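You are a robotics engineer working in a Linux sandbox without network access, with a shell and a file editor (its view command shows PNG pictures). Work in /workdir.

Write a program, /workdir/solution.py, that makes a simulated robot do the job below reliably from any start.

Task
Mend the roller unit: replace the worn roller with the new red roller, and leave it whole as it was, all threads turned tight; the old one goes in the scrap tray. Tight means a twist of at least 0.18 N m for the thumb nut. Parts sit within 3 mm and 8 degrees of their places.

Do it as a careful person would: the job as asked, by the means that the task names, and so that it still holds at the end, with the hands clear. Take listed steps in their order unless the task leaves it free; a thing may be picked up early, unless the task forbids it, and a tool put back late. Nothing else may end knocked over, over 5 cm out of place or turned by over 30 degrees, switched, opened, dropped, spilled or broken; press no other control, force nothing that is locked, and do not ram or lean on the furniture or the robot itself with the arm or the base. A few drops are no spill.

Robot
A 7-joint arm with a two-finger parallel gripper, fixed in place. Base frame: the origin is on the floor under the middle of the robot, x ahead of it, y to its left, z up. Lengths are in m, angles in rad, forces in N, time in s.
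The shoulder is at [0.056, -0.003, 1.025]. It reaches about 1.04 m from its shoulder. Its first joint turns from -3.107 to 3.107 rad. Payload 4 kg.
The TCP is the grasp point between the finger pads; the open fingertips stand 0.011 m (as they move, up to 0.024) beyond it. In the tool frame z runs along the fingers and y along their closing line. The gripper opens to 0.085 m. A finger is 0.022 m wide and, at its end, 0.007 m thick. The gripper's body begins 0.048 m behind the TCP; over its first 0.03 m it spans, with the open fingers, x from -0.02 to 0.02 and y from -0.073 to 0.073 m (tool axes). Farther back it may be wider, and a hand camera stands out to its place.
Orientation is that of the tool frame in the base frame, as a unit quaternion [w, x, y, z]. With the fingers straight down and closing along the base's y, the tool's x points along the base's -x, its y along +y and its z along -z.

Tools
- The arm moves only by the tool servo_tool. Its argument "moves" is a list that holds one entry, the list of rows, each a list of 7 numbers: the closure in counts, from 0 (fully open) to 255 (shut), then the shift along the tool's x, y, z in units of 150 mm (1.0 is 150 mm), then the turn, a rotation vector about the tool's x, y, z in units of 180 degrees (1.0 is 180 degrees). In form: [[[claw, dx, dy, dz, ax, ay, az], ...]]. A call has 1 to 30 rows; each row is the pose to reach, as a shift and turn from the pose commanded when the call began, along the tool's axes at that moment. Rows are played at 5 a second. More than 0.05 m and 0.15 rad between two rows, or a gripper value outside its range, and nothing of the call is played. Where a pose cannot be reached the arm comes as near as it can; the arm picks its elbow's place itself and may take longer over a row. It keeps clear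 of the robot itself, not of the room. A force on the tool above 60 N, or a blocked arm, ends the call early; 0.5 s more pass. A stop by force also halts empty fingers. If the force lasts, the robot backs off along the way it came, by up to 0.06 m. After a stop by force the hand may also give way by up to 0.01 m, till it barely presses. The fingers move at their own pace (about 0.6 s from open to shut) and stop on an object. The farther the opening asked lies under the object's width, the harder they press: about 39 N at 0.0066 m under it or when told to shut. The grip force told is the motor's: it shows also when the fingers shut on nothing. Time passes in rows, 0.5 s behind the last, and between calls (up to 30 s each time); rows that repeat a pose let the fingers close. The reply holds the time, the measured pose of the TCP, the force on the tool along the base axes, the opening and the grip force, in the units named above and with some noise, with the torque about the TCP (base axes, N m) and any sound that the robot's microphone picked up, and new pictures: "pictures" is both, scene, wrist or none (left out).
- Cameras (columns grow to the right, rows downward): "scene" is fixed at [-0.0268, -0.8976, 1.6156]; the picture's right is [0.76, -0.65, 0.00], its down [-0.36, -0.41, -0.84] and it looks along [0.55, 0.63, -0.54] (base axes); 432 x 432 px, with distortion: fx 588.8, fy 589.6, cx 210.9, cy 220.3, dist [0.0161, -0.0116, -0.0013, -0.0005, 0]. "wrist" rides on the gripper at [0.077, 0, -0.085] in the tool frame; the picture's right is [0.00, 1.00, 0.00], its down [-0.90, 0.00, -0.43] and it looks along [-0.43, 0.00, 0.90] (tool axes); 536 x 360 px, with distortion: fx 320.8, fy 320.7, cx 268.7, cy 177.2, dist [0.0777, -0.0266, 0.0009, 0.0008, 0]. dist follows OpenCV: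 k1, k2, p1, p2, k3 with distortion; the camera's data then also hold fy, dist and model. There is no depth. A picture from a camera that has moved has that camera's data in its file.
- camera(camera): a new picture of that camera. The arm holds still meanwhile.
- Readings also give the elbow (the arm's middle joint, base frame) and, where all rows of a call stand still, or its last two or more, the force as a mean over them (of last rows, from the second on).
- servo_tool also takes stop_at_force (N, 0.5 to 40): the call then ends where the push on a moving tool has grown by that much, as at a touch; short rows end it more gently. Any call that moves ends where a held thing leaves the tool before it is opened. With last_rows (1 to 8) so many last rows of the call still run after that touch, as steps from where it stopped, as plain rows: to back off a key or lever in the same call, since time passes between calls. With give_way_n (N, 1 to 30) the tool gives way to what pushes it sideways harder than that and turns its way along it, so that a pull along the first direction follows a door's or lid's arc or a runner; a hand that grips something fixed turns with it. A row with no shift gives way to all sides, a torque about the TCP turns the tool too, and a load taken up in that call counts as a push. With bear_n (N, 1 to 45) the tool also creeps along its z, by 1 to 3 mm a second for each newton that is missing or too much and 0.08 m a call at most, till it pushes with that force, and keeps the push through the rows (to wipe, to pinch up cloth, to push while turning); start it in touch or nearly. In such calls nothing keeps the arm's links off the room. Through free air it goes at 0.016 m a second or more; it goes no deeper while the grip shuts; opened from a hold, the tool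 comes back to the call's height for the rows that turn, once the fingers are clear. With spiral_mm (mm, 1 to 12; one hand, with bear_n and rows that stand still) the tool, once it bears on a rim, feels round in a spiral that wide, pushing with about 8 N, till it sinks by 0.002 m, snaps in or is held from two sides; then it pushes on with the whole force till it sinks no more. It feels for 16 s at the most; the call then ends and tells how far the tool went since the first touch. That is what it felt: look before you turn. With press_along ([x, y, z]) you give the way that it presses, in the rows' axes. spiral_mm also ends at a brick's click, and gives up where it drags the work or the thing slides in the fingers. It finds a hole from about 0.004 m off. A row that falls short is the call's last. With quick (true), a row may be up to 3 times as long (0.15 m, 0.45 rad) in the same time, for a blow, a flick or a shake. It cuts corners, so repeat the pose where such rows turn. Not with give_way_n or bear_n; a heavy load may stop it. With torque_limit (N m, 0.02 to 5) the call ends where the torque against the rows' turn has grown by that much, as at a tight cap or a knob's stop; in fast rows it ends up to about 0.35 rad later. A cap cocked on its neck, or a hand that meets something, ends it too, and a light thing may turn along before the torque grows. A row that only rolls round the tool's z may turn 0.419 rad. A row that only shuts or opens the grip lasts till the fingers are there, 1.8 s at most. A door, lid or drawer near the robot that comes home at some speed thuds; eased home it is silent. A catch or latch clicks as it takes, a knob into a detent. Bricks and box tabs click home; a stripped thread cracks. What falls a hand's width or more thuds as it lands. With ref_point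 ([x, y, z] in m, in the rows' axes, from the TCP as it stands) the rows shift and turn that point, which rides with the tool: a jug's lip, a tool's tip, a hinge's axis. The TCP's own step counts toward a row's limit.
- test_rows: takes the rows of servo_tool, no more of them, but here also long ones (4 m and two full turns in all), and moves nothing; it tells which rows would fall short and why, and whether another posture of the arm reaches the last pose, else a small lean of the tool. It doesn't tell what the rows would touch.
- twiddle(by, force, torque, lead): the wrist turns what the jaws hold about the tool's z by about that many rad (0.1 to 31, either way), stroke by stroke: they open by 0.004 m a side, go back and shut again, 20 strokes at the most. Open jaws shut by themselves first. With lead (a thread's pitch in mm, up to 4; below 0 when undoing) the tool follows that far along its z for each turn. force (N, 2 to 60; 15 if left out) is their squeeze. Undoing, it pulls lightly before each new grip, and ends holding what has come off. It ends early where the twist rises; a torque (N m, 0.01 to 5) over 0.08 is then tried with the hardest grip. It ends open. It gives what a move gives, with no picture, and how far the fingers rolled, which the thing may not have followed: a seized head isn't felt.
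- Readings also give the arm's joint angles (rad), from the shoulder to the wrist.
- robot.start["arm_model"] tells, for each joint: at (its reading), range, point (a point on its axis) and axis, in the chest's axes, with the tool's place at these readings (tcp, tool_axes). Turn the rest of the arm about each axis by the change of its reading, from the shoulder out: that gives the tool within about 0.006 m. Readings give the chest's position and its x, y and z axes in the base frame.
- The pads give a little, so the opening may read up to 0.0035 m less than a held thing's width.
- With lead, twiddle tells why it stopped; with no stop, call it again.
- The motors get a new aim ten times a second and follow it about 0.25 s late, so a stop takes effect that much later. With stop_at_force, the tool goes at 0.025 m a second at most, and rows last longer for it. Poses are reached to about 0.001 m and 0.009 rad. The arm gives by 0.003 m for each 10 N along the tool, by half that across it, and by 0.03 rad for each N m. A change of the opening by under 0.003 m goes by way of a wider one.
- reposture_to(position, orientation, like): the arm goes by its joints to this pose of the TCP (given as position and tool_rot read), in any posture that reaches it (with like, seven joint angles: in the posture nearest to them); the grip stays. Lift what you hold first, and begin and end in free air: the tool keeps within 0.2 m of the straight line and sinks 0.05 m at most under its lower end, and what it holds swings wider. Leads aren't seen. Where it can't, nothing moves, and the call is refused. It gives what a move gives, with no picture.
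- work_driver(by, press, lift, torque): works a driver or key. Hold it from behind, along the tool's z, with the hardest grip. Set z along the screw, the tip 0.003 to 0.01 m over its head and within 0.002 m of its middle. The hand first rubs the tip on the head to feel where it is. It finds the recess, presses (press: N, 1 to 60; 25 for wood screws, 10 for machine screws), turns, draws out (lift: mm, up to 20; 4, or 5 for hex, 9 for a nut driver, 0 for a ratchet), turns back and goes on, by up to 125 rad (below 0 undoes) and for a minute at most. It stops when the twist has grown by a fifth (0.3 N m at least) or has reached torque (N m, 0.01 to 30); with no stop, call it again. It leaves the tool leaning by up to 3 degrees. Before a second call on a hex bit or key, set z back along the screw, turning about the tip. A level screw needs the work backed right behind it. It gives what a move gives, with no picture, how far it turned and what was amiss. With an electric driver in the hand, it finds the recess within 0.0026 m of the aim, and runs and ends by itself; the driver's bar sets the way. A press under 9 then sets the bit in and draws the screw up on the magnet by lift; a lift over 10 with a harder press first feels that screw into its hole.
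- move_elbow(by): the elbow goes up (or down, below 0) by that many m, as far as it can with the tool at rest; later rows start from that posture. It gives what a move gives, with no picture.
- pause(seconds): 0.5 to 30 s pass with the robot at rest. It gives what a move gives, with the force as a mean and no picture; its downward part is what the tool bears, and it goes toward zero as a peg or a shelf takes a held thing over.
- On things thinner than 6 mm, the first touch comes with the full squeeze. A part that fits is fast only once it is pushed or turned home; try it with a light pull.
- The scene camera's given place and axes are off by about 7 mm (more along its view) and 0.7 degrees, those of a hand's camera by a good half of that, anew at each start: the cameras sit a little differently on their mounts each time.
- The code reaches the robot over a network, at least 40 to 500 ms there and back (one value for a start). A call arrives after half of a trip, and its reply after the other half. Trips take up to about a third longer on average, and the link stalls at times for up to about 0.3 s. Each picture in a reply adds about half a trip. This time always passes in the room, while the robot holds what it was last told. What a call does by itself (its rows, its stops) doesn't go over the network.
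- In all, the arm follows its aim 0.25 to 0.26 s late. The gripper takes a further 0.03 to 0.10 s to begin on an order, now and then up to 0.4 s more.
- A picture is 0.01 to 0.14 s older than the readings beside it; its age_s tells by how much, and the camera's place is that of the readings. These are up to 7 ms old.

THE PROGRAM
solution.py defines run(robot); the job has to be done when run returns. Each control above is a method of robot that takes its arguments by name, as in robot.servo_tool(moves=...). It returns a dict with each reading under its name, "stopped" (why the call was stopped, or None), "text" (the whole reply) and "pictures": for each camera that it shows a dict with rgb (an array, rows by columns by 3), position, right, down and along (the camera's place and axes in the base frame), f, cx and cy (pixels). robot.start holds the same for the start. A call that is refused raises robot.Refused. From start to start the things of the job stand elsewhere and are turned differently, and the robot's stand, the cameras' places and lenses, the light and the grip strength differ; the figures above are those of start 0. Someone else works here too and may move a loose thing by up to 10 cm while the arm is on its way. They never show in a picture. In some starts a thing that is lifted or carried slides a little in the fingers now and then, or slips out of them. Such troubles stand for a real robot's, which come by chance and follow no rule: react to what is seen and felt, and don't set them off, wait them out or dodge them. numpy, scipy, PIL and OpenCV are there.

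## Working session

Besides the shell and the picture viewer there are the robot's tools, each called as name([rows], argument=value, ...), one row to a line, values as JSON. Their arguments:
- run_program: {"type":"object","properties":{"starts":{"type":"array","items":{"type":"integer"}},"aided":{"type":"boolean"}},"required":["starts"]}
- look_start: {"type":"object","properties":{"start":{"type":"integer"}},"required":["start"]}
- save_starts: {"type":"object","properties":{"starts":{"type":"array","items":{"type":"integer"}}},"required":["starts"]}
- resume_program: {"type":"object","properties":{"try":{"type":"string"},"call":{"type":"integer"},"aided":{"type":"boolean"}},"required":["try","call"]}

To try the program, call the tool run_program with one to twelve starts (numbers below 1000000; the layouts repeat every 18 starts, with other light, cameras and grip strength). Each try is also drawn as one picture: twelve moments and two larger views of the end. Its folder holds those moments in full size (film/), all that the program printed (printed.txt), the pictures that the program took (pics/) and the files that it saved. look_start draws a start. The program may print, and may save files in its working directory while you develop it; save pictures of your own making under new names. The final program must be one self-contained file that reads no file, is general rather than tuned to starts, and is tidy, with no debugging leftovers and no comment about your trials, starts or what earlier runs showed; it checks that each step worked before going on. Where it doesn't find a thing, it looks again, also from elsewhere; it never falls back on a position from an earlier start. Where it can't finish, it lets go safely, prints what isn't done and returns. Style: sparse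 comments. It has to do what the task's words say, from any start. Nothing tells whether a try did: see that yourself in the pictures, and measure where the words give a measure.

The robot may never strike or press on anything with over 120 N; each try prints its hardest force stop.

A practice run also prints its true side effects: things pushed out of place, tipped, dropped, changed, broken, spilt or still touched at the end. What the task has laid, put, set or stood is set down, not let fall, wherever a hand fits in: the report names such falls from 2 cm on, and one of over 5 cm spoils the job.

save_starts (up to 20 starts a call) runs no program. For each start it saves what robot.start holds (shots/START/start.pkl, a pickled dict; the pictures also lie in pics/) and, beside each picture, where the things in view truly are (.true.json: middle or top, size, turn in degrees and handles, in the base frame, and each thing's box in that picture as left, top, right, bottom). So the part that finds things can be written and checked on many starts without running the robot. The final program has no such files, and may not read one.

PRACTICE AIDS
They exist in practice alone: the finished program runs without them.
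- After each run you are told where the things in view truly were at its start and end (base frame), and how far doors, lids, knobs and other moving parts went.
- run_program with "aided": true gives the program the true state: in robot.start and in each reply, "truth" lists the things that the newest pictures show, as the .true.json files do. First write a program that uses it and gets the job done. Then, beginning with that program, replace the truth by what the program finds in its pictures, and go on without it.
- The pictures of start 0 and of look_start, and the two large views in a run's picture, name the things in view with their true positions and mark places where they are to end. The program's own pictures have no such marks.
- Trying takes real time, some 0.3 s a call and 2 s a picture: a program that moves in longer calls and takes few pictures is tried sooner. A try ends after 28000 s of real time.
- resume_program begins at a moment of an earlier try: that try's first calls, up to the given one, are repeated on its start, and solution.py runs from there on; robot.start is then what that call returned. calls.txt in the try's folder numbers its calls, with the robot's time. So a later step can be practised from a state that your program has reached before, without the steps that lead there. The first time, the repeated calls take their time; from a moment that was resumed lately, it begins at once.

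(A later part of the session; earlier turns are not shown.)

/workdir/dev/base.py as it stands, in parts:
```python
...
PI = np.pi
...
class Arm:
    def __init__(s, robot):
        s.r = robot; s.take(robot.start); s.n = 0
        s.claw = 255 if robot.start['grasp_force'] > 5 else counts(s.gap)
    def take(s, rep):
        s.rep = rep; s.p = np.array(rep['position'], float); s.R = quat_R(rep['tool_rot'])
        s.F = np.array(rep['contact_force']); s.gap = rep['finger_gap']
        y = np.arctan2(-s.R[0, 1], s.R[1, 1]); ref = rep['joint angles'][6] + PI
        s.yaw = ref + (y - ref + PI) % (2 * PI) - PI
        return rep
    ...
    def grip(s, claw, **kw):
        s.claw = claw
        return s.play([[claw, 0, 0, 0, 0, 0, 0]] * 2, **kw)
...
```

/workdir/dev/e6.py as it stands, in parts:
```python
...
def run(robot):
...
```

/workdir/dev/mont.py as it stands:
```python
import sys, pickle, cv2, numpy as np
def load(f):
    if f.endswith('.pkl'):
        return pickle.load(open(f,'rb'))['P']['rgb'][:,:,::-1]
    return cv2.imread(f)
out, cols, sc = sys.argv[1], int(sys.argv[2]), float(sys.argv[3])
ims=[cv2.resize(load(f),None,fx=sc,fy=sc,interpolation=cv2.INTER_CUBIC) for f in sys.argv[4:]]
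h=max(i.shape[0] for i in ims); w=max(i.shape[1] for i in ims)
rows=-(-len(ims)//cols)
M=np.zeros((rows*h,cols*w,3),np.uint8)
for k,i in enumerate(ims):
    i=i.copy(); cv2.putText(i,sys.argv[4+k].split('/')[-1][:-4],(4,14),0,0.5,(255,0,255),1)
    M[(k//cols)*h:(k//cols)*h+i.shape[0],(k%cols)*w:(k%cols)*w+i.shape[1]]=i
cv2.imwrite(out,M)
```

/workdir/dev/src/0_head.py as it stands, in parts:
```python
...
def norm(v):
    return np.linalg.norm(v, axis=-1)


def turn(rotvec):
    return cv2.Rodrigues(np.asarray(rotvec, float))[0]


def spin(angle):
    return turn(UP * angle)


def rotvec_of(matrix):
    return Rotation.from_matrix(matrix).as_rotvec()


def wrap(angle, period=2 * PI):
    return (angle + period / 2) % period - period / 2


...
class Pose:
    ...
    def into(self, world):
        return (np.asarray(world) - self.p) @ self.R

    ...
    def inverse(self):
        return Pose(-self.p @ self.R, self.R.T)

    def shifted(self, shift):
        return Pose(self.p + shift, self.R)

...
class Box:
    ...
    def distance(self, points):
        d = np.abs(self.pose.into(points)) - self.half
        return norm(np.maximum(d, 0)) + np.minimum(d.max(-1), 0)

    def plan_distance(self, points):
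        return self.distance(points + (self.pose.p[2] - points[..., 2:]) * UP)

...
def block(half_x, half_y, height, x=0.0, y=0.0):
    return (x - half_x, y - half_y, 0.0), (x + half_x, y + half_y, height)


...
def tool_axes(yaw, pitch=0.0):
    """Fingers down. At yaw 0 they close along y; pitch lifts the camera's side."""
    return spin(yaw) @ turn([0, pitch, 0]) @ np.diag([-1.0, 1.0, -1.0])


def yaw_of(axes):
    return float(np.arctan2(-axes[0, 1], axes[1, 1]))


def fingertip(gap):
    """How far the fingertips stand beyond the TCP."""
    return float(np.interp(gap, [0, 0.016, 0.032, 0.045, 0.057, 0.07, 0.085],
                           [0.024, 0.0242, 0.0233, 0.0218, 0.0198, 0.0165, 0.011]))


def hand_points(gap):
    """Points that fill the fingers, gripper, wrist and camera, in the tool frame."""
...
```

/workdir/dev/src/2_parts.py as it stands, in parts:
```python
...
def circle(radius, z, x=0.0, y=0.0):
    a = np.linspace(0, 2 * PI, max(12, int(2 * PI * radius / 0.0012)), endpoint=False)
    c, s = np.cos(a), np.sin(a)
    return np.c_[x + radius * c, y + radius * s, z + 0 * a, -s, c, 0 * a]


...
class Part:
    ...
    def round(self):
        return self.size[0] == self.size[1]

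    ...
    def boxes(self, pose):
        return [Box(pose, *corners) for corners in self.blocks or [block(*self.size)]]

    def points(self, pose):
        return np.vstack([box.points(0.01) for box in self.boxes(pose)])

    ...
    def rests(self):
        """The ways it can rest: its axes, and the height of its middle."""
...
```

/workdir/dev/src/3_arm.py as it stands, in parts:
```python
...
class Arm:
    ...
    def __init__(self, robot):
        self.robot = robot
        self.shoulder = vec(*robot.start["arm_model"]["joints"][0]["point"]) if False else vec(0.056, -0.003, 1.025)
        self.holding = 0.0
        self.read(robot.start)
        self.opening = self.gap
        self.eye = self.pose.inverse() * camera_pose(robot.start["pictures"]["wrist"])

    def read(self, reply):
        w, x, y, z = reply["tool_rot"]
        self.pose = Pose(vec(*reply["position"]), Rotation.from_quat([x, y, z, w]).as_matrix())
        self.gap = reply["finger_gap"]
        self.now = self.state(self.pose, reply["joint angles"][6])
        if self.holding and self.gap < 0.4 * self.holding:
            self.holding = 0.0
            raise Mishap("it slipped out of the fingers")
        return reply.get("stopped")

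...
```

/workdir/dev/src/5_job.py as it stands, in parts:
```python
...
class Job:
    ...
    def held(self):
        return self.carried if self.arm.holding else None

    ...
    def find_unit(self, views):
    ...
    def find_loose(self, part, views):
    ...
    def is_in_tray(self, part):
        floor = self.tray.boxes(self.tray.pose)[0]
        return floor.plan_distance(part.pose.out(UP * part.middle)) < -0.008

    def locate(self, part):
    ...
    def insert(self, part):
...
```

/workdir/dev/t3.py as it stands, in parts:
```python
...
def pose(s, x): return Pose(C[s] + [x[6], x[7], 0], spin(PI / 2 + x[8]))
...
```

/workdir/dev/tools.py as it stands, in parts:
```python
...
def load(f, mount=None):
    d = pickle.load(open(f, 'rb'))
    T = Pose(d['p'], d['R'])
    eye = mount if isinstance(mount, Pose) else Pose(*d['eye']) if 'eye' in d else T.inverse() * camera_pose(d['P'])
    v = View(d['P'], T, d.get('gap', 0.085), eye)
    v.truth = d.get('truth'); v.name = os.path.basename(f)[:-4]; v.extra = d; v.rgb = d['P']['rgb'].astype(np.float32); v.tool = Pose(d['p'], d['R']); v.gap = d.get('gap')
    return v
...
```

View /tmp/a.png

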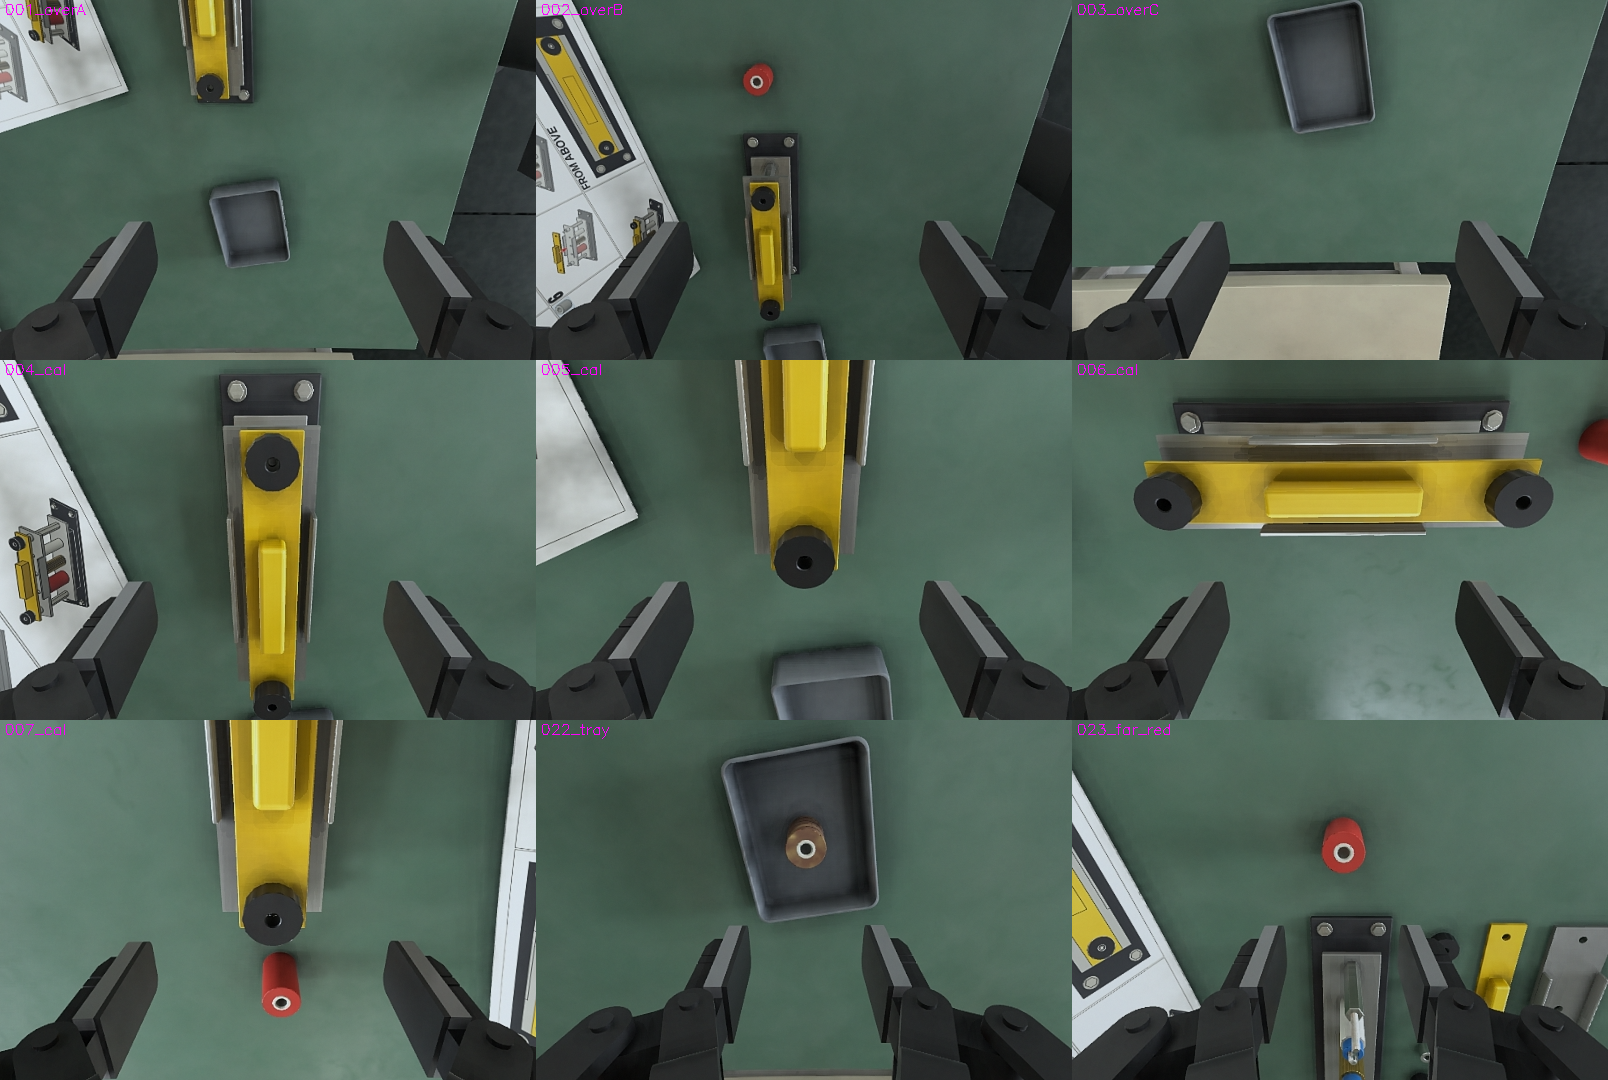

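```bash
cd /workdir; python3 - <<'E'
import re
p='dev/src/3_arm.py'; s=open(p).read()
s=s.replace('''vec(*robot.start["arm_model"]["joints"][0]["point"]) if False else vec(0.056, -0.003, 1.025)''','''vec(*robot.start["chest position"]) + robot.start["arm_model"]["point"][1]''')
open(p,'w').write(s)
E
cat dev/src/*.py > /tmp/full.py; python3 -m pyflakes /tmp/full.py 2>&1 | head; python3 -c "import sys; sys.path.insert(0,'/tmp'); import full; print('ok')"
cat > dev/u1.py <<'E'
exec(open('/workdir/dev/tools.py').read())
import sys
class FakeRobot:
    start = pickle.load(open('/workdir/shots/0/start.pkl','rb'))
ims=[]
for run_ in sorted(glob.glob('/workdir/runs/006_start*'))+sorted(glob.glob('/workdir/runs/005_start*')):
    fs = sorted(glob.glob(run_+'/*over[A-C0-9].pkl'))
    views=[load(f) for f in fs]
    job=Job(FakeRobot)
    t=time.time(); ok=job.find_unit(views); t1=time.time()
    tr={x['name']:x for v in views for x in (v.truth or [])}
    print(run_[-11:], len(views), ok, '%.1fs'%(t1-t), end=' ')
    if not ok: print(); continue
    print('unit err', np.round(job.bench.unit.p[:2]-tr['finger guard']['centre'][:2],4), '%.3f'%job.bench.unit.heading, end=' ')
    for part,name in ((job.tray,'unit scrap'),(job.new,'red roller')):
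        t=time.time(); ok=job.find_loose(part,views)
        print(name, ok, '%.1fs'%(time.time()-t), name in tr, np.round(part.pose.p[:2]-tr[name].get('centre',tr[name].get('top'))[:2],4) if ok and name in tr else '', end=' ')
        if ok and name=='unit scrap': print('%.1f'%wrap(np.degrees(part.pose.heading)-tr[name]['yaw'],180), end=' ')
    print()
E
python3 dev/u1.py
```

```text
python3.13: No module named pyflakes
ok
006_start17 3 True 1.9s unit err [-0.0016 -0.004 ] 1.567 unit scrap True 3.3s True [-0.0026 -0.0075] 0.3 red roller True 1.6s True [-0.003  -0.0042] 
/006_start3 3 True 2.1s unit err [-0.0011 -0.0055] 1.573 unit scrap True 3.2s True [-0.0012 -0.01  ] 0.0 red roller True 1.6s True [-0.0006 -0.0043] 
/006_start5 3 True 2.0s unit err [0.0049 0.0015] 1.565 unit scrap True 3.1s True [0.0046 0.0022] -0.6 red roller True 1.9s True [0.0052 0.0012] 
/006_start7 3 True 3.0s unit err [0.0011 0.0035] 1.569 unit scrap True 3.5s True [0.0023 0.0067] 0.9 red roller True 2.0s True [0.0012 0.001 ] 
/005_start0 1 False 0.1s 
/005_start1 1 False 0.1s 
005_start10 1 False 0.1s 
005_start11 1 True 1.5s unit err [-0.0015  0.0026] 1.569 unit scrap True 1.4s True [-0.005   0.0061] -0.2 red roller True 1.0s True [-0.0016  0.0037] 
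005_start14 1 False 0.2s 
/005_start2 1 True 1.6s unit err [-0.0014 -0.0022] 1.567 unit scrap True 1.0s True [-0.0001 -0.0025] 0.3 red roller False 0.1s True  
/005_start3 1 False 0.1s 
/005_start5 1 True 1.3s unit err [-0.0008  0.0055] 1.568 unit scrap True 1.0s True [0.0004 0.0061] -0.3 red roller True 1.2s True [-0.0017  0.0291] 
```

```bash
cd /workdir; python3 dev/mont.py /tmp/a.png 3 1 runs/005_start*/over0.pkl
```

```text
(no output)
```

View /tmp/a.png

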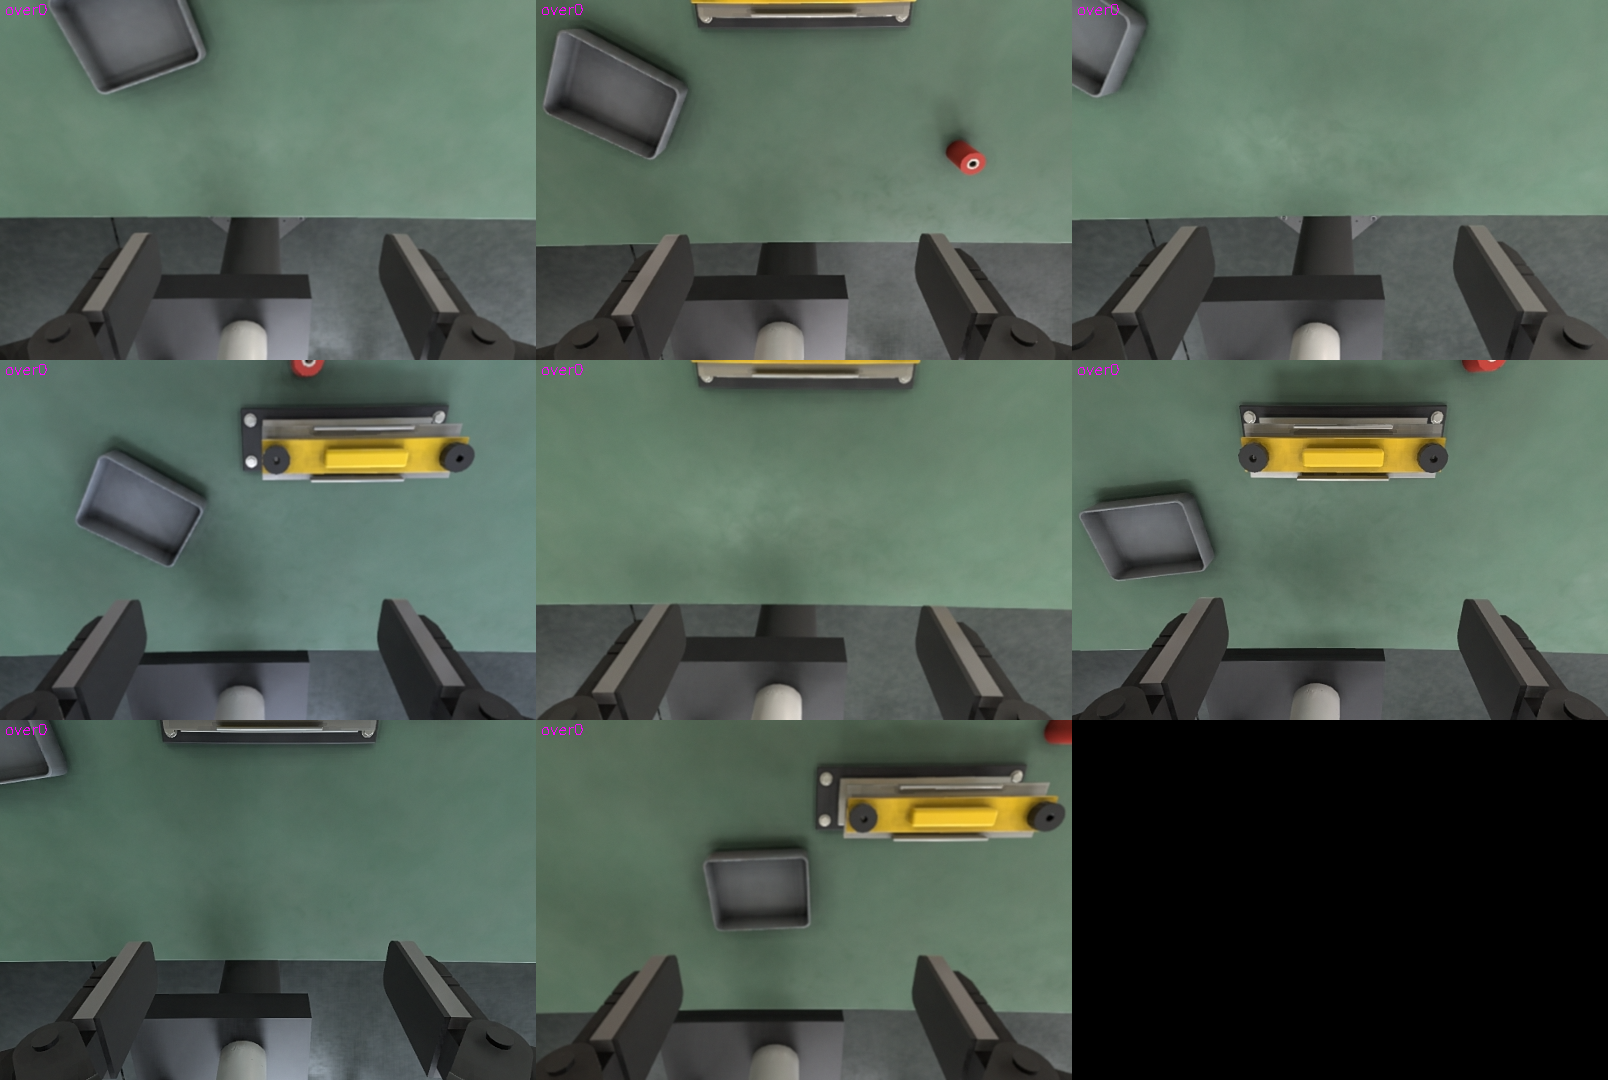

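```bash
cd /workdir; cat > dev/mock.py <<'E'
"""Rough kinematic stand-in for the robot, only to shake out logic errors."""
exec(open('/workdir/dev/tools.py').read())
import sys
LEVEL = 0.74
COL = dict(black=(38,38,42), yellow=(205,170,30), grey=(125,125,128), blue=(40,90,180), red=(190,45,40), brown=(130,88,62), steel=(185,185,185), dark=(52,50,58), white=(220,222,225), tray=(88,92,104), bench=(85,125,105), floor=(45,50,55), finger=(50,50,50))
def bx(lo, hi, c): return ('box', vec(*lo), vec(*hi), COL[c])
def cy(r, z0, z1, c, x=0, y=0): return ('cyl', vec(x-r, y-r, z0), vec(x+r, y+r, z1), COL[c])
def hole(r, z, x=0): return ('cyl', vec(x-r,-r,z-0.0001), vec(x+r,r,z+0.0001), (12,12,12))
SH = dict(
 nut=[cy(.0135,.005,.017,'black'), cy(.0088,0,.005,'black'), hole(.0033,.017), hole(.0033,0)],
 sleeve=[cy(.008,0,.014,'grey'), hole(.0037,.014), hole(.0037,0)],
 collar=[cy(.009,0,.009,'blue'), hole(.0046,.009), hole(.0046,0)],
 red=[cy(.0158,0,.05,'red'), cy(.0075,-.00005,.05005,'steel'), hole(.0046,.0501), hole(.0046,-.0001)],
 worn=[cy(.0158,0,.05,'brown'), cy(.0075,-.00005,.05005,'steel'), hole(.0046,.0501), hole(.0046,-.0001)],
 guard=[bx(*block(.102,.017,.004),'yellow'), ('box',vec(-.0375,-.007,.004),vec(.0375,.007,.02),(225,190,40)), hole(.0036,.004,.088), hole(.0036,.004,-.088)],
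 plate=[bx(*block(.102,.028,.005),'grey'), *(bx(*block(.05,.001,.0165,0,y),'steel') for y in (-.027,.027)), *(hole(.0046,.005,x) for x in SHAFTS), *(hole(.0036,.005,x) for x in STUDS)],
 tray=[bx(*b,'tray') for b in TRAY.blocks])
PROTO = dict(nut=NUT, sleeve=SLEEVE, collar=COLLAR, red=ROLLER, worn=ROLLER, guard=GUARD, plate=PLATE, tray=TRAY)
class Obj:
    def __init__(s, kind, pose, station=None):
        s.kind, s.pose, s.part, s.station, s.thread = kind, pose, PROTO[kind], station, None
    def pts(s, pose=None):
        pose = pose or s.pose
        if s.part.round: return pose.out(np.vstack([circle(s.part.size[0], z)[::3,:3] for z in (0 if s.kind!='nut' else .005, s.part.size[2])]+[circle(.004,0)[::4,:3]]))
        return s.part.points(pose)
class Refused(Exception): pass
class Mock:
    Refused = Refused
    def __init__(s, seed, drop=0.0, slide=0.0, move=0.0):
        s.rng = r = np.random.default_rng(seed); s.drop, s.slide, s.move = drop, slide, move
        s.unit = Pose(vec(r.uniform(.56,.71), r.uniform(-.2,0), LEVEL), spin(PI/2+r.uniform(-.02,.02)))
        at = lambda k, x: Obj(k, s.unit*Pose(vec(x,0,PROTO[k].seat), np.eye(3)), x)
        w = SHAFTS[r.integers(3)]; s.w = w
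        s.objs = [at('nut',.088), at('nut',-.088), at('guard',0), at('sleeve',.088), at('sleeve',-.088), at('plate',0), at('collar',w), at('worn',w)]
        for o in s.objs[:2]: o.thread = 0.0
        s.objs.append(Obj('tray', s.unit*Pose(vec(r.uniform(.22,.34), r.uniform(.02,.12),0), spin(r.uniform(-.5,.5)))))
        s.objs.append(Obj('red', s.unit*Pose(vec(*[(-.22,-.06),(-.2,.15),(0.0,.09),(-.1,-.075),(-.25,.05)][r.integers(5)],0), np.eye(3))))
        s.frame = [bx(*BASE,'dark'), bx(*block(.102,.028,.026),'grey'), *(cy(.0077,.007,.0075,'steel',x,y) for x,y in product((-.118,.118),(-.026,.026))),
            *(cy(.006,0,.086,'steel',x) for x in STUDS), *(cy(.003,0,STUD_TOP,'steel',x) for x in STUDS), *(cy(.004,0,SHAFT_TOP,'steel',x) for x in SHAFTS),
            *(cy(.0115,.026,.076,'white',x) for x in SHAFTS if x!=w), *(cy(.009,.076,.085,'blue',x) for x in SHAFTS if x!=w)]
        s.leaf = s.unit*Pose(vec(0,-.17,0), turn([.45,0,0]))
        s.tool = Pose(vec(.2462,-.2844,1.1123), tool_axes(0)); s.yaw = 0.0; s.gap = .085; s.held = None; s.clock = 0.; s.calls = 0; s.pics = 0; s.events = []
        c = np.array([[0,1,0],[-.9024,0,-.4309],[-.4309,0,.9024]]).T
        s.eye0 = Pose(vec(.077,0,-.085), c); s.eye = s.eye0*Pose(r.normal(0,.002,3), turn(r.normal(0,.004,3)))
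        s.K = dict(f=320.8, fy=320.7, cx=268.7, cy=177.2, dist=np.array([.0777,-.0266,.0009,.0008,0]))
        u, v = np.meshgrid((np.arange(1072)+.5)/2-.5, (np.arange(720)+.5)/2-.5)
        n = cv2.undistortPoints(np.dstack([u,v]).reshape(-1,1,2), np.array([[320.8,0,268.7],[0,320.7,177.2],[0,0,1]]), s.K['dist']).reshape(720,1072,2)
        s.rays = np.dstack([n, np.ones((720,1072))]).astype(np.float32)
        s.start = s.reply(None, True); s.start['arm_model'] = dict(point=[[.06,0,-.128],[.0556,-.003,0]]); s.start['chest position'] = [0,0,1.025]
    def note(s, t): s.events.append(t); print('   [mock %.0f] %s' % (s.clock, t))
    def render(s):
        cam = s.tool*s.eye; Z = np.full((720,1072), 1e9, np.float32); im = np.empty((720,1072,3), np.float32); im[:] = COL['floor']
        h, tp = s.gap/2, fingertip(s.gap)
        items = [(ORIGIN, [bx((s.unit.p[0]-.37,-.7,.7),(1.1,.55,LEVEL),'bench')]), (s.unit, s.frame), (s.leaf, [bx((-.16,-.003,0),(.16,0,.29),'white')]),
                 (s.tool, [b for sd in (-1,1) for b in (bx((-.011,min(sd*h,sd*(h+.007)),-.03),(.011,max(sd*h,sd*(h+.007)),tp),'finger'), bx((-.016,min(sd*h,sd*(h+.03)),-.07),(.016,max(sd*h,sd*(h+.03)),tp-.04),'finger'), bx((-.02,min(sd*h,sd*(h+.045)),-.07),(.02,max(sd*h,sd*(h+.045)),tp-.055),'finger'))])]
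        items += [(o.pose, SH[o.kind]) for o in s.objs]
        for pose, shapes in items:
            o = pose.into(cam.p).astype(np.float32); M = (pose.R.T@cam.R).astype(np.float32); light = (vec(.3,.2,.93)@pose.R)
            for kind, lo, hi, col in shapes:
                c = cam.into(pose.out(np.array(list(product(*zip(lo,hi))))))
                if c[:,2].max() < .01: continue
                if c[:,2].min() > .01:
                    n = c[:,:2]/c[:,2:]; uv = np.vstack([n,n*1.08])*641+[537,354]; u0,v0 = np.clip(uv.min(0)-6,0,[1072,720]).astype(int); u1,v1 = np.clip(uv.max(0)+6,0,[1072,720]).astype(int)
                    if u1<=u0 or v1<=v0: continue
                else: u0,v0,u1,v1 = 0,0,1072,720
                d = s.rays[v0:v1,u0:u1]@M.T+np.float32(1e-9); t0 = (lo.astype(np.float32)-o)/d; t1 = (hi.astype(np.float32)-o)/d; a, b = np.minimum(t0,t1), np.maximum(t0,t1)
                if kind=='box':
                    t = np.maximum(np.maximum(a[...,0],a[...,1]),a[...,2]); e = np.minimum(np.minimum(b[...,0],b[...,1]),b[...,2])
                    sh = np.where(t==a[...,2], abs(light[2]), np.where(t==a[...,1], abs(light[1]), abs(light[0])))
                else:
                    q = o[:2]-(lo+hi)[:2]/2; A = d[...,0]**2+d[...,1]**2; B = d[...,0]*q[0]+d[...,1]*q[1]; D = B*B-A*(q@q-((hi-lo)[0]/2)**2); sq = np.sqrt(np.maximum(D,0))
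                    t = np.maximum((-B-sq)/A, a[...,2]); e = np.where(D>0, np.minimum((-B+sq)/A, b[...,2]), -1); sh = np.where(t==a[...,2], .6+.4*abs(light[2]), .3)
                m = (t<e)&(t>.01)&(t<Z[v0:v1,u0:u1]); Z[v0:v1,u0:u1][m] = t[m]; im[v0:v1,u0:u1][m] = (.55+.5*sh[m])[:,None]*vec(*col)
        im = cv2.GaussianBlur(cv2.resize(im,(536,360),interpolation=cv2.INTER_AREA),(0,0),.6)+s.rng.normal(0,1.0,(360,536,3))
        g = s.tool*s.eye0; s.pics += 1
        return dict(rgb=np.clip(im,0,255).astype(np.uint8), position=g.p, right=g.R[:,0], down=g.R[:,1], along=g.R[:,2], **s.K)
    def mid(s): return PI+np.arctan2(s.tool.p[1]+.003, s.tool.p[0]-.056)
    def reply(s, stopped, pic=False):
        s.calls += 1
        if s.calls > 6000: raise RuntimeError('budget')
        x,y,z,w = Rotation.from_matrix(s.tool.R).as_quat()
        return {'position':list(s.tool.p), 'tool_rot':[w,x,y,z], 'finger_gap':s.gap, 'joint angles':[0]*6+[s.yaw-s.mid()], 'stopped':stopped, 'text':str(stopped), 'clock':s.clock, 'grasp_force':0, 'contact_force':[0,0,0], 'moment':[0,0,s.__dict__.get('mz',0)], 'pictures':{'wrist':s.render()} if pic else {}}
    def reposture_to(s, position, orientation, like=None):
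        w,x,y,z = orientation; s.tool = Pose(vec(*position), Rotation.from_quat([x,y,z,w]).as_matrix()); s.yaw = yaw_of(s.tool.R)%(2*PI); s.clock += 12
        return s.reply(None)
    def pause(s, seconds): s.clock += seconds; return s.reply(None)
    def solids(s, skip):
        out = [(n, Box(s.unit, lo, hi)) for n,(k,lo,hi,c) in enumerate(s.frame)]+[('leaflet',Box(s.leaf,(-.16,-.003,0),(.16,0,.29))), ('bench',Box(ORIGIN,(0,-1,0),(2,1,LEVEL)))]
        for o in s.objs:
            if o is not skip: out += [(o.kind, Box(o.pose, lo*vec(k,k,1), hi*vec(k,k,1))) for kind,lo,hi,c in SH[o.kind] if hi[2]-lo[2]>.001 for k in [.85 if kind=='cyl' else 1]]
        return out
    def pin(s, o, pose):
        """Station if the part is lined up with its pins."""
        q = s.unit.into(pose.p)
        if pose.R[2,2]<.99 or o.kind=='tray': return None
        for x in (0,) if not o.part.round else STUDS if o.kind in ('nut','sleeve') else (s.w,):
            if np.hypot(q[0]-x,q[1]) < .0022 and (o.part.round or abs(wrap(pose.heading-s.unit.heading,PI))<.02): return x
    def floor(s, o, x):
        below = dict(nut=('guard',), guard=('sleeve',), sleeve=('plate',), plate=(), collar=('red','worn'), red=(), worn=())[o.kind]
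        if below and not any(p.kind in below and p.station is not None for p in s.objs): s.note('BAD nothing under '+o.kind) if 'BAD nothing under '+o.kind not in s.events else 0
        return LEVEL+o.part.seat+(THREAD_LENGTH if o.kind=='nut' else 0)
    def top(s, o): return LEVEL+(STUD_TOP if o.kind in ('nut','sleeve','guard','plate') else SHAFT_TOP)
    def blocked(s, tool):
        o = s.held; pts = tool.out(s.hp)
        if o:
            pose = tool*s.grip; x = s.pin(o, pose)
            if o.thread is not None:
                if abs(tool.p[2]-s.z0-(o.thread-s.t0))>.0022: return 'thread'
            elif o.station is not None and x is None and pose.p[2]<s.top(o): return 'BAD sideways on studs'
            elif x is not None:
                if pose.p[2] < s.floor(o,x)-.0005: return 'seat'
            else: pts = np.vstack([pts, o.pts(pose)])
        lo, hi = pts.min(0), pts.max(0)
        for n,b in s.sol:
            if (b.pose.p-norm(b.half)<hi).all() and (b.pose.p+norm(b.half)>lo).all() and b.top>lo[2] and b.distance(pts).min() < -.0004: return 'hit %s'%n
    def land(s, o, scatter):
        r = s.rng; mid = o.pose.out(UP*o.part.middle); x = s.pin(o, o.pose)
        if x is not None and o.pose.p[2]<s.top(o)+.005:
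            o.pose = s.unit*Pose(vec(x,0,s.floor(o,x)-LEVEL), np.eye(3)); o.station = x; return
        o.station = None; rests = o.part.rests()
        for k in range(300):
            if scatter: axes, h = rests[r.choice([0,0,len(rests)-1,r.integers(len(rests)),r.integers(len(rests))])]; axes = axes if o.part.round else spin(o.pose.heading+r.normal(0,.3))
            else:
                axes = min((spin(o.pose.heading)@turn([j*PI/2,0,0]) for j in range(4)), key=lambda a: norm(rotvec_of(a.T@o.pose.R))); h = 0
            p = mid+(r.normal(0,.01+.001*k,3) if scatter else 0); pose = Pose(p-axes[:,2]*o.part.middle, axes)
            fl = LEVEL+(TRAY_FLOOR if s.objs[8].part.boxes(s.objs[8].pose)[0].plan_distance(p)<0 else 0)
            fall = o.pts(pose)[:,2].min()-fl; pose.p[2] -= fall
            if not scatter:
                if fall>.004: s.note('BAD let fall %s %.3f'%(o.kind,fall)); return s.land(o, True)
                break
            if min(b.distance(o.pts(pose)+UP*.001).min() for n,b in s.solids(o)) > 0: break
        o.pose = pose
        if scatter: s.note('landed %s at %s R22 %.1f'%(o.kind, np.round(s.unit.into(pose.p),3), pose.R[2,2]))
    def claw(s, want):
        if s.held:
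            if want>s.gap+.001:
                o, s.held = s.held, None
                if o.thread is None: s.land(o, False)
                s.gap = want
            return
        if want<s.gap:
            best = None
            for o in s.objs:
                if o.kind=='tray': continue
                q = np.vstack([s.tool.into(Box(o.pose,lo,hi).points(.002)) for k,lo,hi,c in SH[o.kind]]) if not o.part.round else s.tool.into(o.pose.out(np.vstack([circle(o.part.size[0],z)[:,:3] for z in np.linspace(.005*(o.kind=='nut'),o.part.size[2],12)])))
                q = q[(abs(q[:,0])<.011)&(q[:,2]<fingertip(o.part.width))&(q[:,2]>-.03)&(abs(q[:,1])<s.gap/2+.0005)]
                if len(q) and np.ptp(q[:,1])>want and (best is None or np.ptp(q[:,1])>best[0]): best = (np.ptp(q[:,1]), (q[:,1].max()+q[:,1].min())/2, o)
            if best:
                w, c, o = best
                if o.station is None:
                    o.pose = o.pose.shifted(-s.tool.R[:,1]*c)
                    if not o.part.round or abs(o.pose.R[2,2])<.5: o.pose = Pose(o.pose.p, spin(wrap(yaw_of(s.tool.R)-o.pose.heading, PI/2))@o.pose.R)
                s.held, s.grip, s.gap, s.z0, s.t0 = o, s.tool.inverse()*o.pose, w-.001, s.tool.p[2], o.thread
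                return
        s.gap = want
    def step(s, goal, limit=None):
        a = s.tool; rv = rotvec_of(a.R.T@goal.R); n = int(max(1, norm(goal.p-a.p)/(.001 if norm(goal.p-a.p)<.006 else .003)))
        for k in range(1,n+1):
            t = Pose(a.p+(goal.p-a.p)*k/n, a.R@turn(rv*k/n)); why = s.blocked(t)
            if why: return why
            dy = wrap(yaw_of(t.R)-yaw_of(s.tool.R)); s.yaw += dy; s.tool = t; o = s.held
            if abs(s.yaw-s.mid())>3.05: s.note('BAD wrist limit')
            if o and o.kind=='nut' and o.thread is None and dy<-.05 and s.pin(o,o.pose) is not None and o.pose.p[2]<LEVEL+NUT.seat+THREAD_LENGTH+.0006: o.thread = s.t0 = THREAD_LENGTH; s.z0 = t.p[2]
            if o and o.thread is not None:
                o.thread += dy/2/PI*.001; o.station = s.pin(o,o.pose); o.pose = Pose(s.unit.out([o.station,0,NUT.seat+o.thread]), (t*s.grip).R)
                s.mz = max(0,-o.thread)*3600
                if o.thread>THREAD_LENGTH: o.thread = None
                elif o.thread<0 and dy<0 and limit: o.thread = max(o.thread,-limit/3600); s.mz = -o.thread*3600; return 'torque'
            elif o:
                o.pose = t*s.grip; o.station = s.pin(o,o.pose) if o.pose.p[2]<s.top(o) else None
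    def servo_tool(s, moves, pictures=None, stop_at_force=None, bear_n=None, spiral_mm=None, torque_limit=None, **kw):
        rows = np.array(moves[0]); assert 1<=len(rows)<=30 and rows.shape[1]==7, rows.shape
        base = s.tool; goals = [base*Pose(r[1:4]*.15, turn(r[4:]*PI)) for r in rows]
        for a,b in zip([base]+goals, goals):
            rv = rotvec_of(a.R.T@b.R)
            if norm(a.p-b.p)>.05 or norm(rv)>(.419 if norm(rv[:2])<1e-4 else .15): raise Refused('row too long %.3f %.3f'%(norm(a.p-b.p),norm(rv)))
        s.clock += .8; why = None
        if not s.held and s.rng.random()<s.move and norm(goals[-1].p-base.p)>.08:
            o = s.objs[s.rng.integers(len(s.objs))]
            if o.station is None:
                p = o.pose.shifted(spin(s.rng.uniform(0,7))@vec(s.rng.uniform(.04,.1),0,0))
                if min(b.distance(o.pts(p)+UP*.03).min() for n,b in s.solids(o))>.015 and min(b.distance(o.pts(p)+UP*.003).min() for n,b in s.solids(o) if n!='bench')>.015 and not any(q.kind=='worn' and norm(q.pose.p-s.objs[8].pose.p)<.06 and o.kind in('tray','worn') for q in s.objs): o.pose = p; s.note('moved '+o.kind)
        for r,g in zip(rows, goals):
            s.claw(WIDEST*(1-r[0]/255)); s.hp = hand_points(s.gap); s.sol = s.solids(s.held)
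            if bear_n:
                for _ in range(20):
                    if s.step(s.tool.shifted(-UP*.0002)): break
                g = Pose(s.tool.p, g.R)
            s.clock += max(.2, norm(g.p-s.tool.p)/.025 if stop_at_force else 0)
            why = s.step(g, torque_limit)
            if why:
                if why!='torque' and not stop_at_force or 'BAD' in why: s.note('BAD crash: '+why)
                break
            o = s.held
            if o and o.station is None and not stop_at_force and norm(r[1:4])>.1:
                if s.rng.random()<s.drop:
                    s.note('slipped '+o.kind); s.held = None; s.land(o, True); s.gap = 0; why = 'held thing left'; break
                if s.rng.random()<s.slide: s.note('slid '+o.kind); s.grip.p += vec(s.rng.normal(0,.002),0,s.rng.uniform(0,.004))
        return s.reply(why, pictures=='wrist')
    def twiddle(s, by, force, torque, lead):
        g = s.gap; s.claw(0); o = s.held; s.clock += 5
        if not o or o.thread is None: s.note('BAD twiddle on nothing'); return s.reply(None)
        o.thread -= by/2/PI*.001; done = o.thread<-torque/3600; o.thread = max(o.thread,-torque/3600); o.pose.p[2] = LEVEL+NUT.seat+o.thread; s.claw(.0416)
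        return s.reply('the twist at the wrist rose to the torque asked for' if done else None)
    def verdict(s):
        ok = all(o.station is not None for o in s.objs if o.kind not in ('worn','tray')) and all(o.thread is not None and o.thread<-.18/3600 for o in s.objs[:2]) and norm((s.objs[7].pose.p-s.objs[8].pose.p)[:2])<.05
        return ok, [e for e in s.events if 'BAD' in e]
if __name__=='__main__':
    import traceback
    kw = dict(a.split('=') for a in sys.argv[1:] if '=' in a)
    for seed in [int(a) for a in sys.argv[1:] if '=' not in a]:
        m = Mock(seed, **{k:float(v) for k,v in kw.items()}); t = time.time()
        try: run(m)
        except Exception: traceback.print_exc(file=sys.stdout); cv2.imwrite('/tmp/mock_%d.png'%seed, m.render()['rgb'][:,:,::-1])
        print('SEED', seed, m.verdict(), 'clock %.0f calls %d pics %d real %.0f'%(m.clock, m.calls, m.pics, time.time()-t), flush=True)
E
OMP_NUM_THREADS=1 timeout 550 python3 dev/mock.py 1
```

```text
done: find the unit, the tray and the red roller
done: take off the left thumb nut
done: take off the right thumb nut
done: take off the finger guard
done: take off the left spacer sleeve
done: take off the right spacer sleeve
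done: take off the top plate
done: tell which roller is worn
done: take off the thrust collar
Stopped: the worn roller did not get there in 9 attempts
Not done: put the worn roller in the scrap tray; fit the red roller; fit the thrust collar; fit the top plate; fit the right spacer sleeve; fit the left spacer sleeve; fit the finger guard; fit the right thumb nut; fit the left thumb nut; tighten the left thumb nut; tighten the right thumb nut; check the finished unit
SEED 1 (False, []) clock 759 calls 349 pics 44 real 76
```

```bash
cd /workdir; python3 - <<'E'
p='dev/src/5_job.py'; s=open(p).read()
s=s.replace('''        floor = self.tray.boxes(self.tray.pose)[0]
        return floor.plan_distance(part.pose.out(UP * part.middle)) < -0.008
''','''        return (np.abs(self.tray.pose.into(part.pose.out(UP * part.middle))) < vec(0.06, 0.045, 0.035)).all()
''')
open(p,'w').write(s)
E
export OMP_NUM_THREADS=1; (timeout 550 python3 dev/mock.py 1 3 | grep -v ^done > /tmp/m1.txt) & (timeout 550 python3 dev/mock.py 2 4 | grep -v ^done > /tmp/m2.txt); wait; cat /tmp/m1.txt /tmp/m2.txt | cut -c1-250
```

```text
SEED 1 (np.True_, []) clock 935 calls 432 pics 54 real 63
SEED 3 (np.True_, []) clock 930 calls 431 pics 54 real 66
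SEED 2 (np.True_, []) clock 932 calls 432 pics 54 real 63
SEED 4 (np.True_, []) clock 934 calls 432 pics 54 real 62
```

```bash
cd /workdir; cat > dev/harness.py <<'E'


# ---------------------------------------------------------------- test harness
import builtins, pickle, sys, traceback
_run, _evidence = run, evidence
LOG = open("log.txt", "w", buffering=1)
CFG = dict(budget=2000)
STATE = dict(job=None, clock=0, calls=0, pics=0)
def log(*a): builtins.print(*a, file=LOG)
def print(*a):
    log("##", "%.0f" % STATE["clock"], *a)
    if not str(a[0]).startswith("done"): builtins.print("%.0f" % STATE["clock"], *[str(x)[:160] for x in a])
def evidence(view, part, pose, blockers=()):
    e = _evidence(view, part, pose, blockers)
    if e > 0.25 or sys._getframe(1).f_code.co_name != "sightings":
        log("     ev", sys._getframe(1).f_code.co_name, part.name, "%.2f" % e, np.round(pose.p, 4), "h %.3f up %.2f" % (pose.heading, pose.R[2, 2]))
    return e
class Spent(BaseException): pass
class Tap:
    def __init__(s, robot):
        s.robot, s.start, s.Refused = robot, robot.start, robot.Refused
    def __getattr__(s, name):
        def call(**kw):
            if STATE["clock"] > CFG["budget"] or STATE["calls"] > 1500: raise Spent()
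            if "meddle" in CFG: CFG["meddle"](s, name, kw)
            f, who = sys._getframe(1), []
            while f and len(who) < 5 and f.f_code.co_name not in ("run", "<lambda>"):
                who.append(f.f_code.co_name); f = f.f_back
            r = getattr(s.robot, name)(**kw)
            STATE["clock"] = r["clock"]; STATE["calls"] += 1
            w, x, y, z = r["tool_rot"]; R = Rotation.from_quat([x, y, z, w]).as_matrix()
            log(STATE["calls"], "%.1f" % r["clock"], "<".join(w_ for w_ in who if w_ not in ("play", "follow", "stay")), len(kw["moves"][0]) if "moves" in kw else name,
                {k: v for k, v in kw.items() if k not in ("moves", "like")} or "", r["position"], "yaw %.3f tilt %.3f j7 %.2f" % (yaw_of(R), np.arccos(min(1, -R[2, 2])), r["joint angles"][6]),
                "F", r["contact_force"], "M", r["moment"], "gap", r["finger_gap"], r["grasp_force"], "STOP %s" % r["stopped"] if r.get("stopped") else "",
                *[l for l in r["text"].split("\n") if l.split(":")[0] not in KNOWN])
            for P in r.get("pictures", {}).values():
                STATE["pics"] += 1; job = STATE["job"]
                n = "%03d_%s" % (STATE["pics"], [w_ for w_ in who if w_ not in ("play", "stay", "look", "view_from", "view_of_unit", "<listcomp>")][0])
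                pickle.dump(dict(P=P, p=vec(*r["position"]), R=R, gap=r["finger_gap"], eye=(job.arm.eye.p, job.arm.eye.R), truth=r.get("truth"), clock=r["clock"],
                                 unit=job.bench.unit and (job.bench.unit.p, job.bench.unit.R), held=job.held and (job.held.name, job.grip.p, job.grip.R),
                                 parts={q.name: (q.pose.p, q.pose.R, q.lost, q.station) for q in job.bench.parts if q.pose}), open(n + ".pkl", "wb"))
                log("   PIC", n, "; ".join("%s %s y%s t%s" % (t["name"], t.get("centre", t.get("top")), t.get("yaw"), t.get("tilt")) for t in r.get("truth") or [] if "knurled" not in t["name"] and "guide" not in t["name"]))
            return r
        return call
KNOWN = {"clock", "position", "tool_rot", "contact_force", "moment", "finger_gap", "grasp_force", "joint angles", "elbow", "chest position", "chest axes", "stopped", ""}
_init = Job.__init__
def _hook(self, robot): STATE["job"] = self; _init(self, robot)
Job.__init__ = _hook
def run(robot):
    try: _run(Tap(robot))
    except Spent: builtins.print("BUDGET SPENT")
    except Exception: traceback.print_exc(file=LOG); builtins.print(traceback.format_exc()[-700:])
    builtins.print("clock %(clock).0f calls %(calls)d pics %(pics)d" % STATE)
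E
cat > dev/build.sh <<'E'
#!/bin/bash
cd /workdir; cat dev/src/*.py "$@" > solution.py; python3 -c "import ast;ast.parse(open('/workdir/solution.py').read())" && wc -l solution.py
E
chmod +x dev/build.sh; dev/build.sh dev/harness.py; mkdir -p /tmp/h; cd /tmp/h; OMP_NUM_THREADS=1 python3 - <<'E'
__name__='x'
exec(open('/workdir/dev/mock.py').read())
exec(open('/workdir/dev/harness.py').read())
CFG['budget']=200
run(Mock(1))
E
head -c 1500 log.txt
```

```text
1386 solution.py
^^^^^^^^^^^^^^^^^^^^^^^^
  File "/workdir/dev/src/5_job.py", line 77, in view_from
    return self.arm.look()
           ~~~~~~~~~~~~~^^
  File "/workdir/dev/src/3_arm.py", line 90, in look
    self.stay(pictures="wrist")
    ~~~~~~~~~^^^^^^^^^^^^^^^^^^
  File "/workdir/dev/src/3_arm.py", line 52, in stay
    return self.play([(np.zeros(3), np.zeros(3))] * count, **options)
           ~~~~~~~~~^^^^^^^^^^^^^^^^^^^^^^^^^^^^^^^^^^^^^^^^^^^^^^^^^
  File "/workdir/dev/src/3_arm.py", line 48, in play
    self.reply = self.robot.servo_tool(moves=[rows], **options)
                 ~~~~~~~~~~~~~~~~~~~~~^^^^^^^^^^^^^^^^^^^^^^^^^
  File "<string>", line 38, in call
IndexError: list index out of range

clock 57 calls 22 pics 6
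1 1.2 fingers<survey 2  [np.float64(0.2462), np.float64(-0.2844), np.float64(1.1123)] yaw -0.000 tilt 0.000 j7 -2.17 F [0, 0, 0] M [0, 0, 0] gap 0.0855 0  None
2 13.2 unfold<survey reposture_to {'position': [0.52, 0.0, 1.12], 'orientation': [0.0, -0.7071067811865475, 0.7071067811865475, 0.0]} [np.float64(0.52), np.float64(0.0), np.float64(1.12)] yaw 1.571 tilt 0.000 j7 -1.58 F [0, 0, 0] M [0, 0, 0] gap 0.0855 0  None
3 15.8 survey 9  [np.float64(0.5499999999999999), np.float64(0.3000000000000001), np.float64(1.12)] yaw 1.571 tilt 0.000 j7 -2.12 F [0, 0, 0] M [0, 0, 0] gap 0.0855 0  None
4 16.8 look<survey 1 {'pictures': 'wrist'} [np.float64(0.5499999999999999), np.float64(0.3000000000000001), np.float64(1.12)] yaw 1.571 tilt 0.000 j7 -2.12 F [0, 0, 0] M [0, 0, 0] gap 0.0855 0  None
   PIC 001_survey 
5 19.0 survey 7  [np.float64(0.5500000000000002), np.float64(0.08999999999999986), np.float64(1.12)] yaw 1.571 tilt 0.000 j7 -1.76 F [0, 0, 0] M [0, 0, 0] gap 0.0855 0  None
6 20.0 look<survey 1 {'pictures': 'wrist'} [np.float64(0.5500000000000002), np.float64(0.08999999999999986), np.float64(1.12)] yaw 1.571 tilt 0.000 j7 -1.76 F [0, 0, 0] M [0, 0, 0] gap 0.0855 0  None
   PIC 002_survey 
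7 22.0 survey 6  [np.float64(0.5500000000000002), np.float64(-0.12000000000000019), np.float64(1.12)] yaw 1.571 tilt 0.000 j7 -1.34 F [0, 0, 0] M [0, 0, 0] gap 0.0855 0  None
8 23.0 look<survey 1 {'pictures': 'wrist'} [np.float64(0.5500000000000002), np.float64(-0.12000000000000019), np.float64
```

```bash
cd /workdir; sed -i 's/len(who) < 5 and/len(who) < 7 and/' dev/harness.py; dev/build.sh dev/harness.py; cd /tmp/h; OMP_NUM_THREADS=1 python3 - <<'E'
__name__='x'
exec(open('/workdir/dev/mock.py').read())
exec(open('/workdir/dev/harness.py').read())
run(Mock(1))
E
tail -n 5 log.txt | cut -c1-200; rm /tmp/h/*.pkl
```

```text
1386 solution.py
clock 935 calls 431 pics 53
429 928.4 look<view_from<view_of_unit<inspect 1 {'pictures': 'wrist'} [np.float64(0.6167728799409554), np.float64(-0.00961773140795992), np.float64(0.9297081500305979)] yaw 3.127 tilt 0.000 j7 -0.00 F
   PIC 053_inspect 
## 928 done: check the finished unit
430 929.6 fingers<withdraw 2  [np.float64(0.6167728799409554), np.float64(-0.00961773140795992), np.float64(0.9297081500305979)] yaw 3.127 tilt 0.000 j7 -0.00 F [0, 0, 0] M [0, 0, 0.12000000000000001]
431 935.0 feel<withdraw 23 {'stop_at_force': 20} [np.float64(0.6167728799409554), np.float64(-0.009617731407959918), np.float64(1.0397081500675158)] yaw 3.127 tilt 0.000 j7 -0.00 F [0, 0, 0] M [0, 0, 
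```

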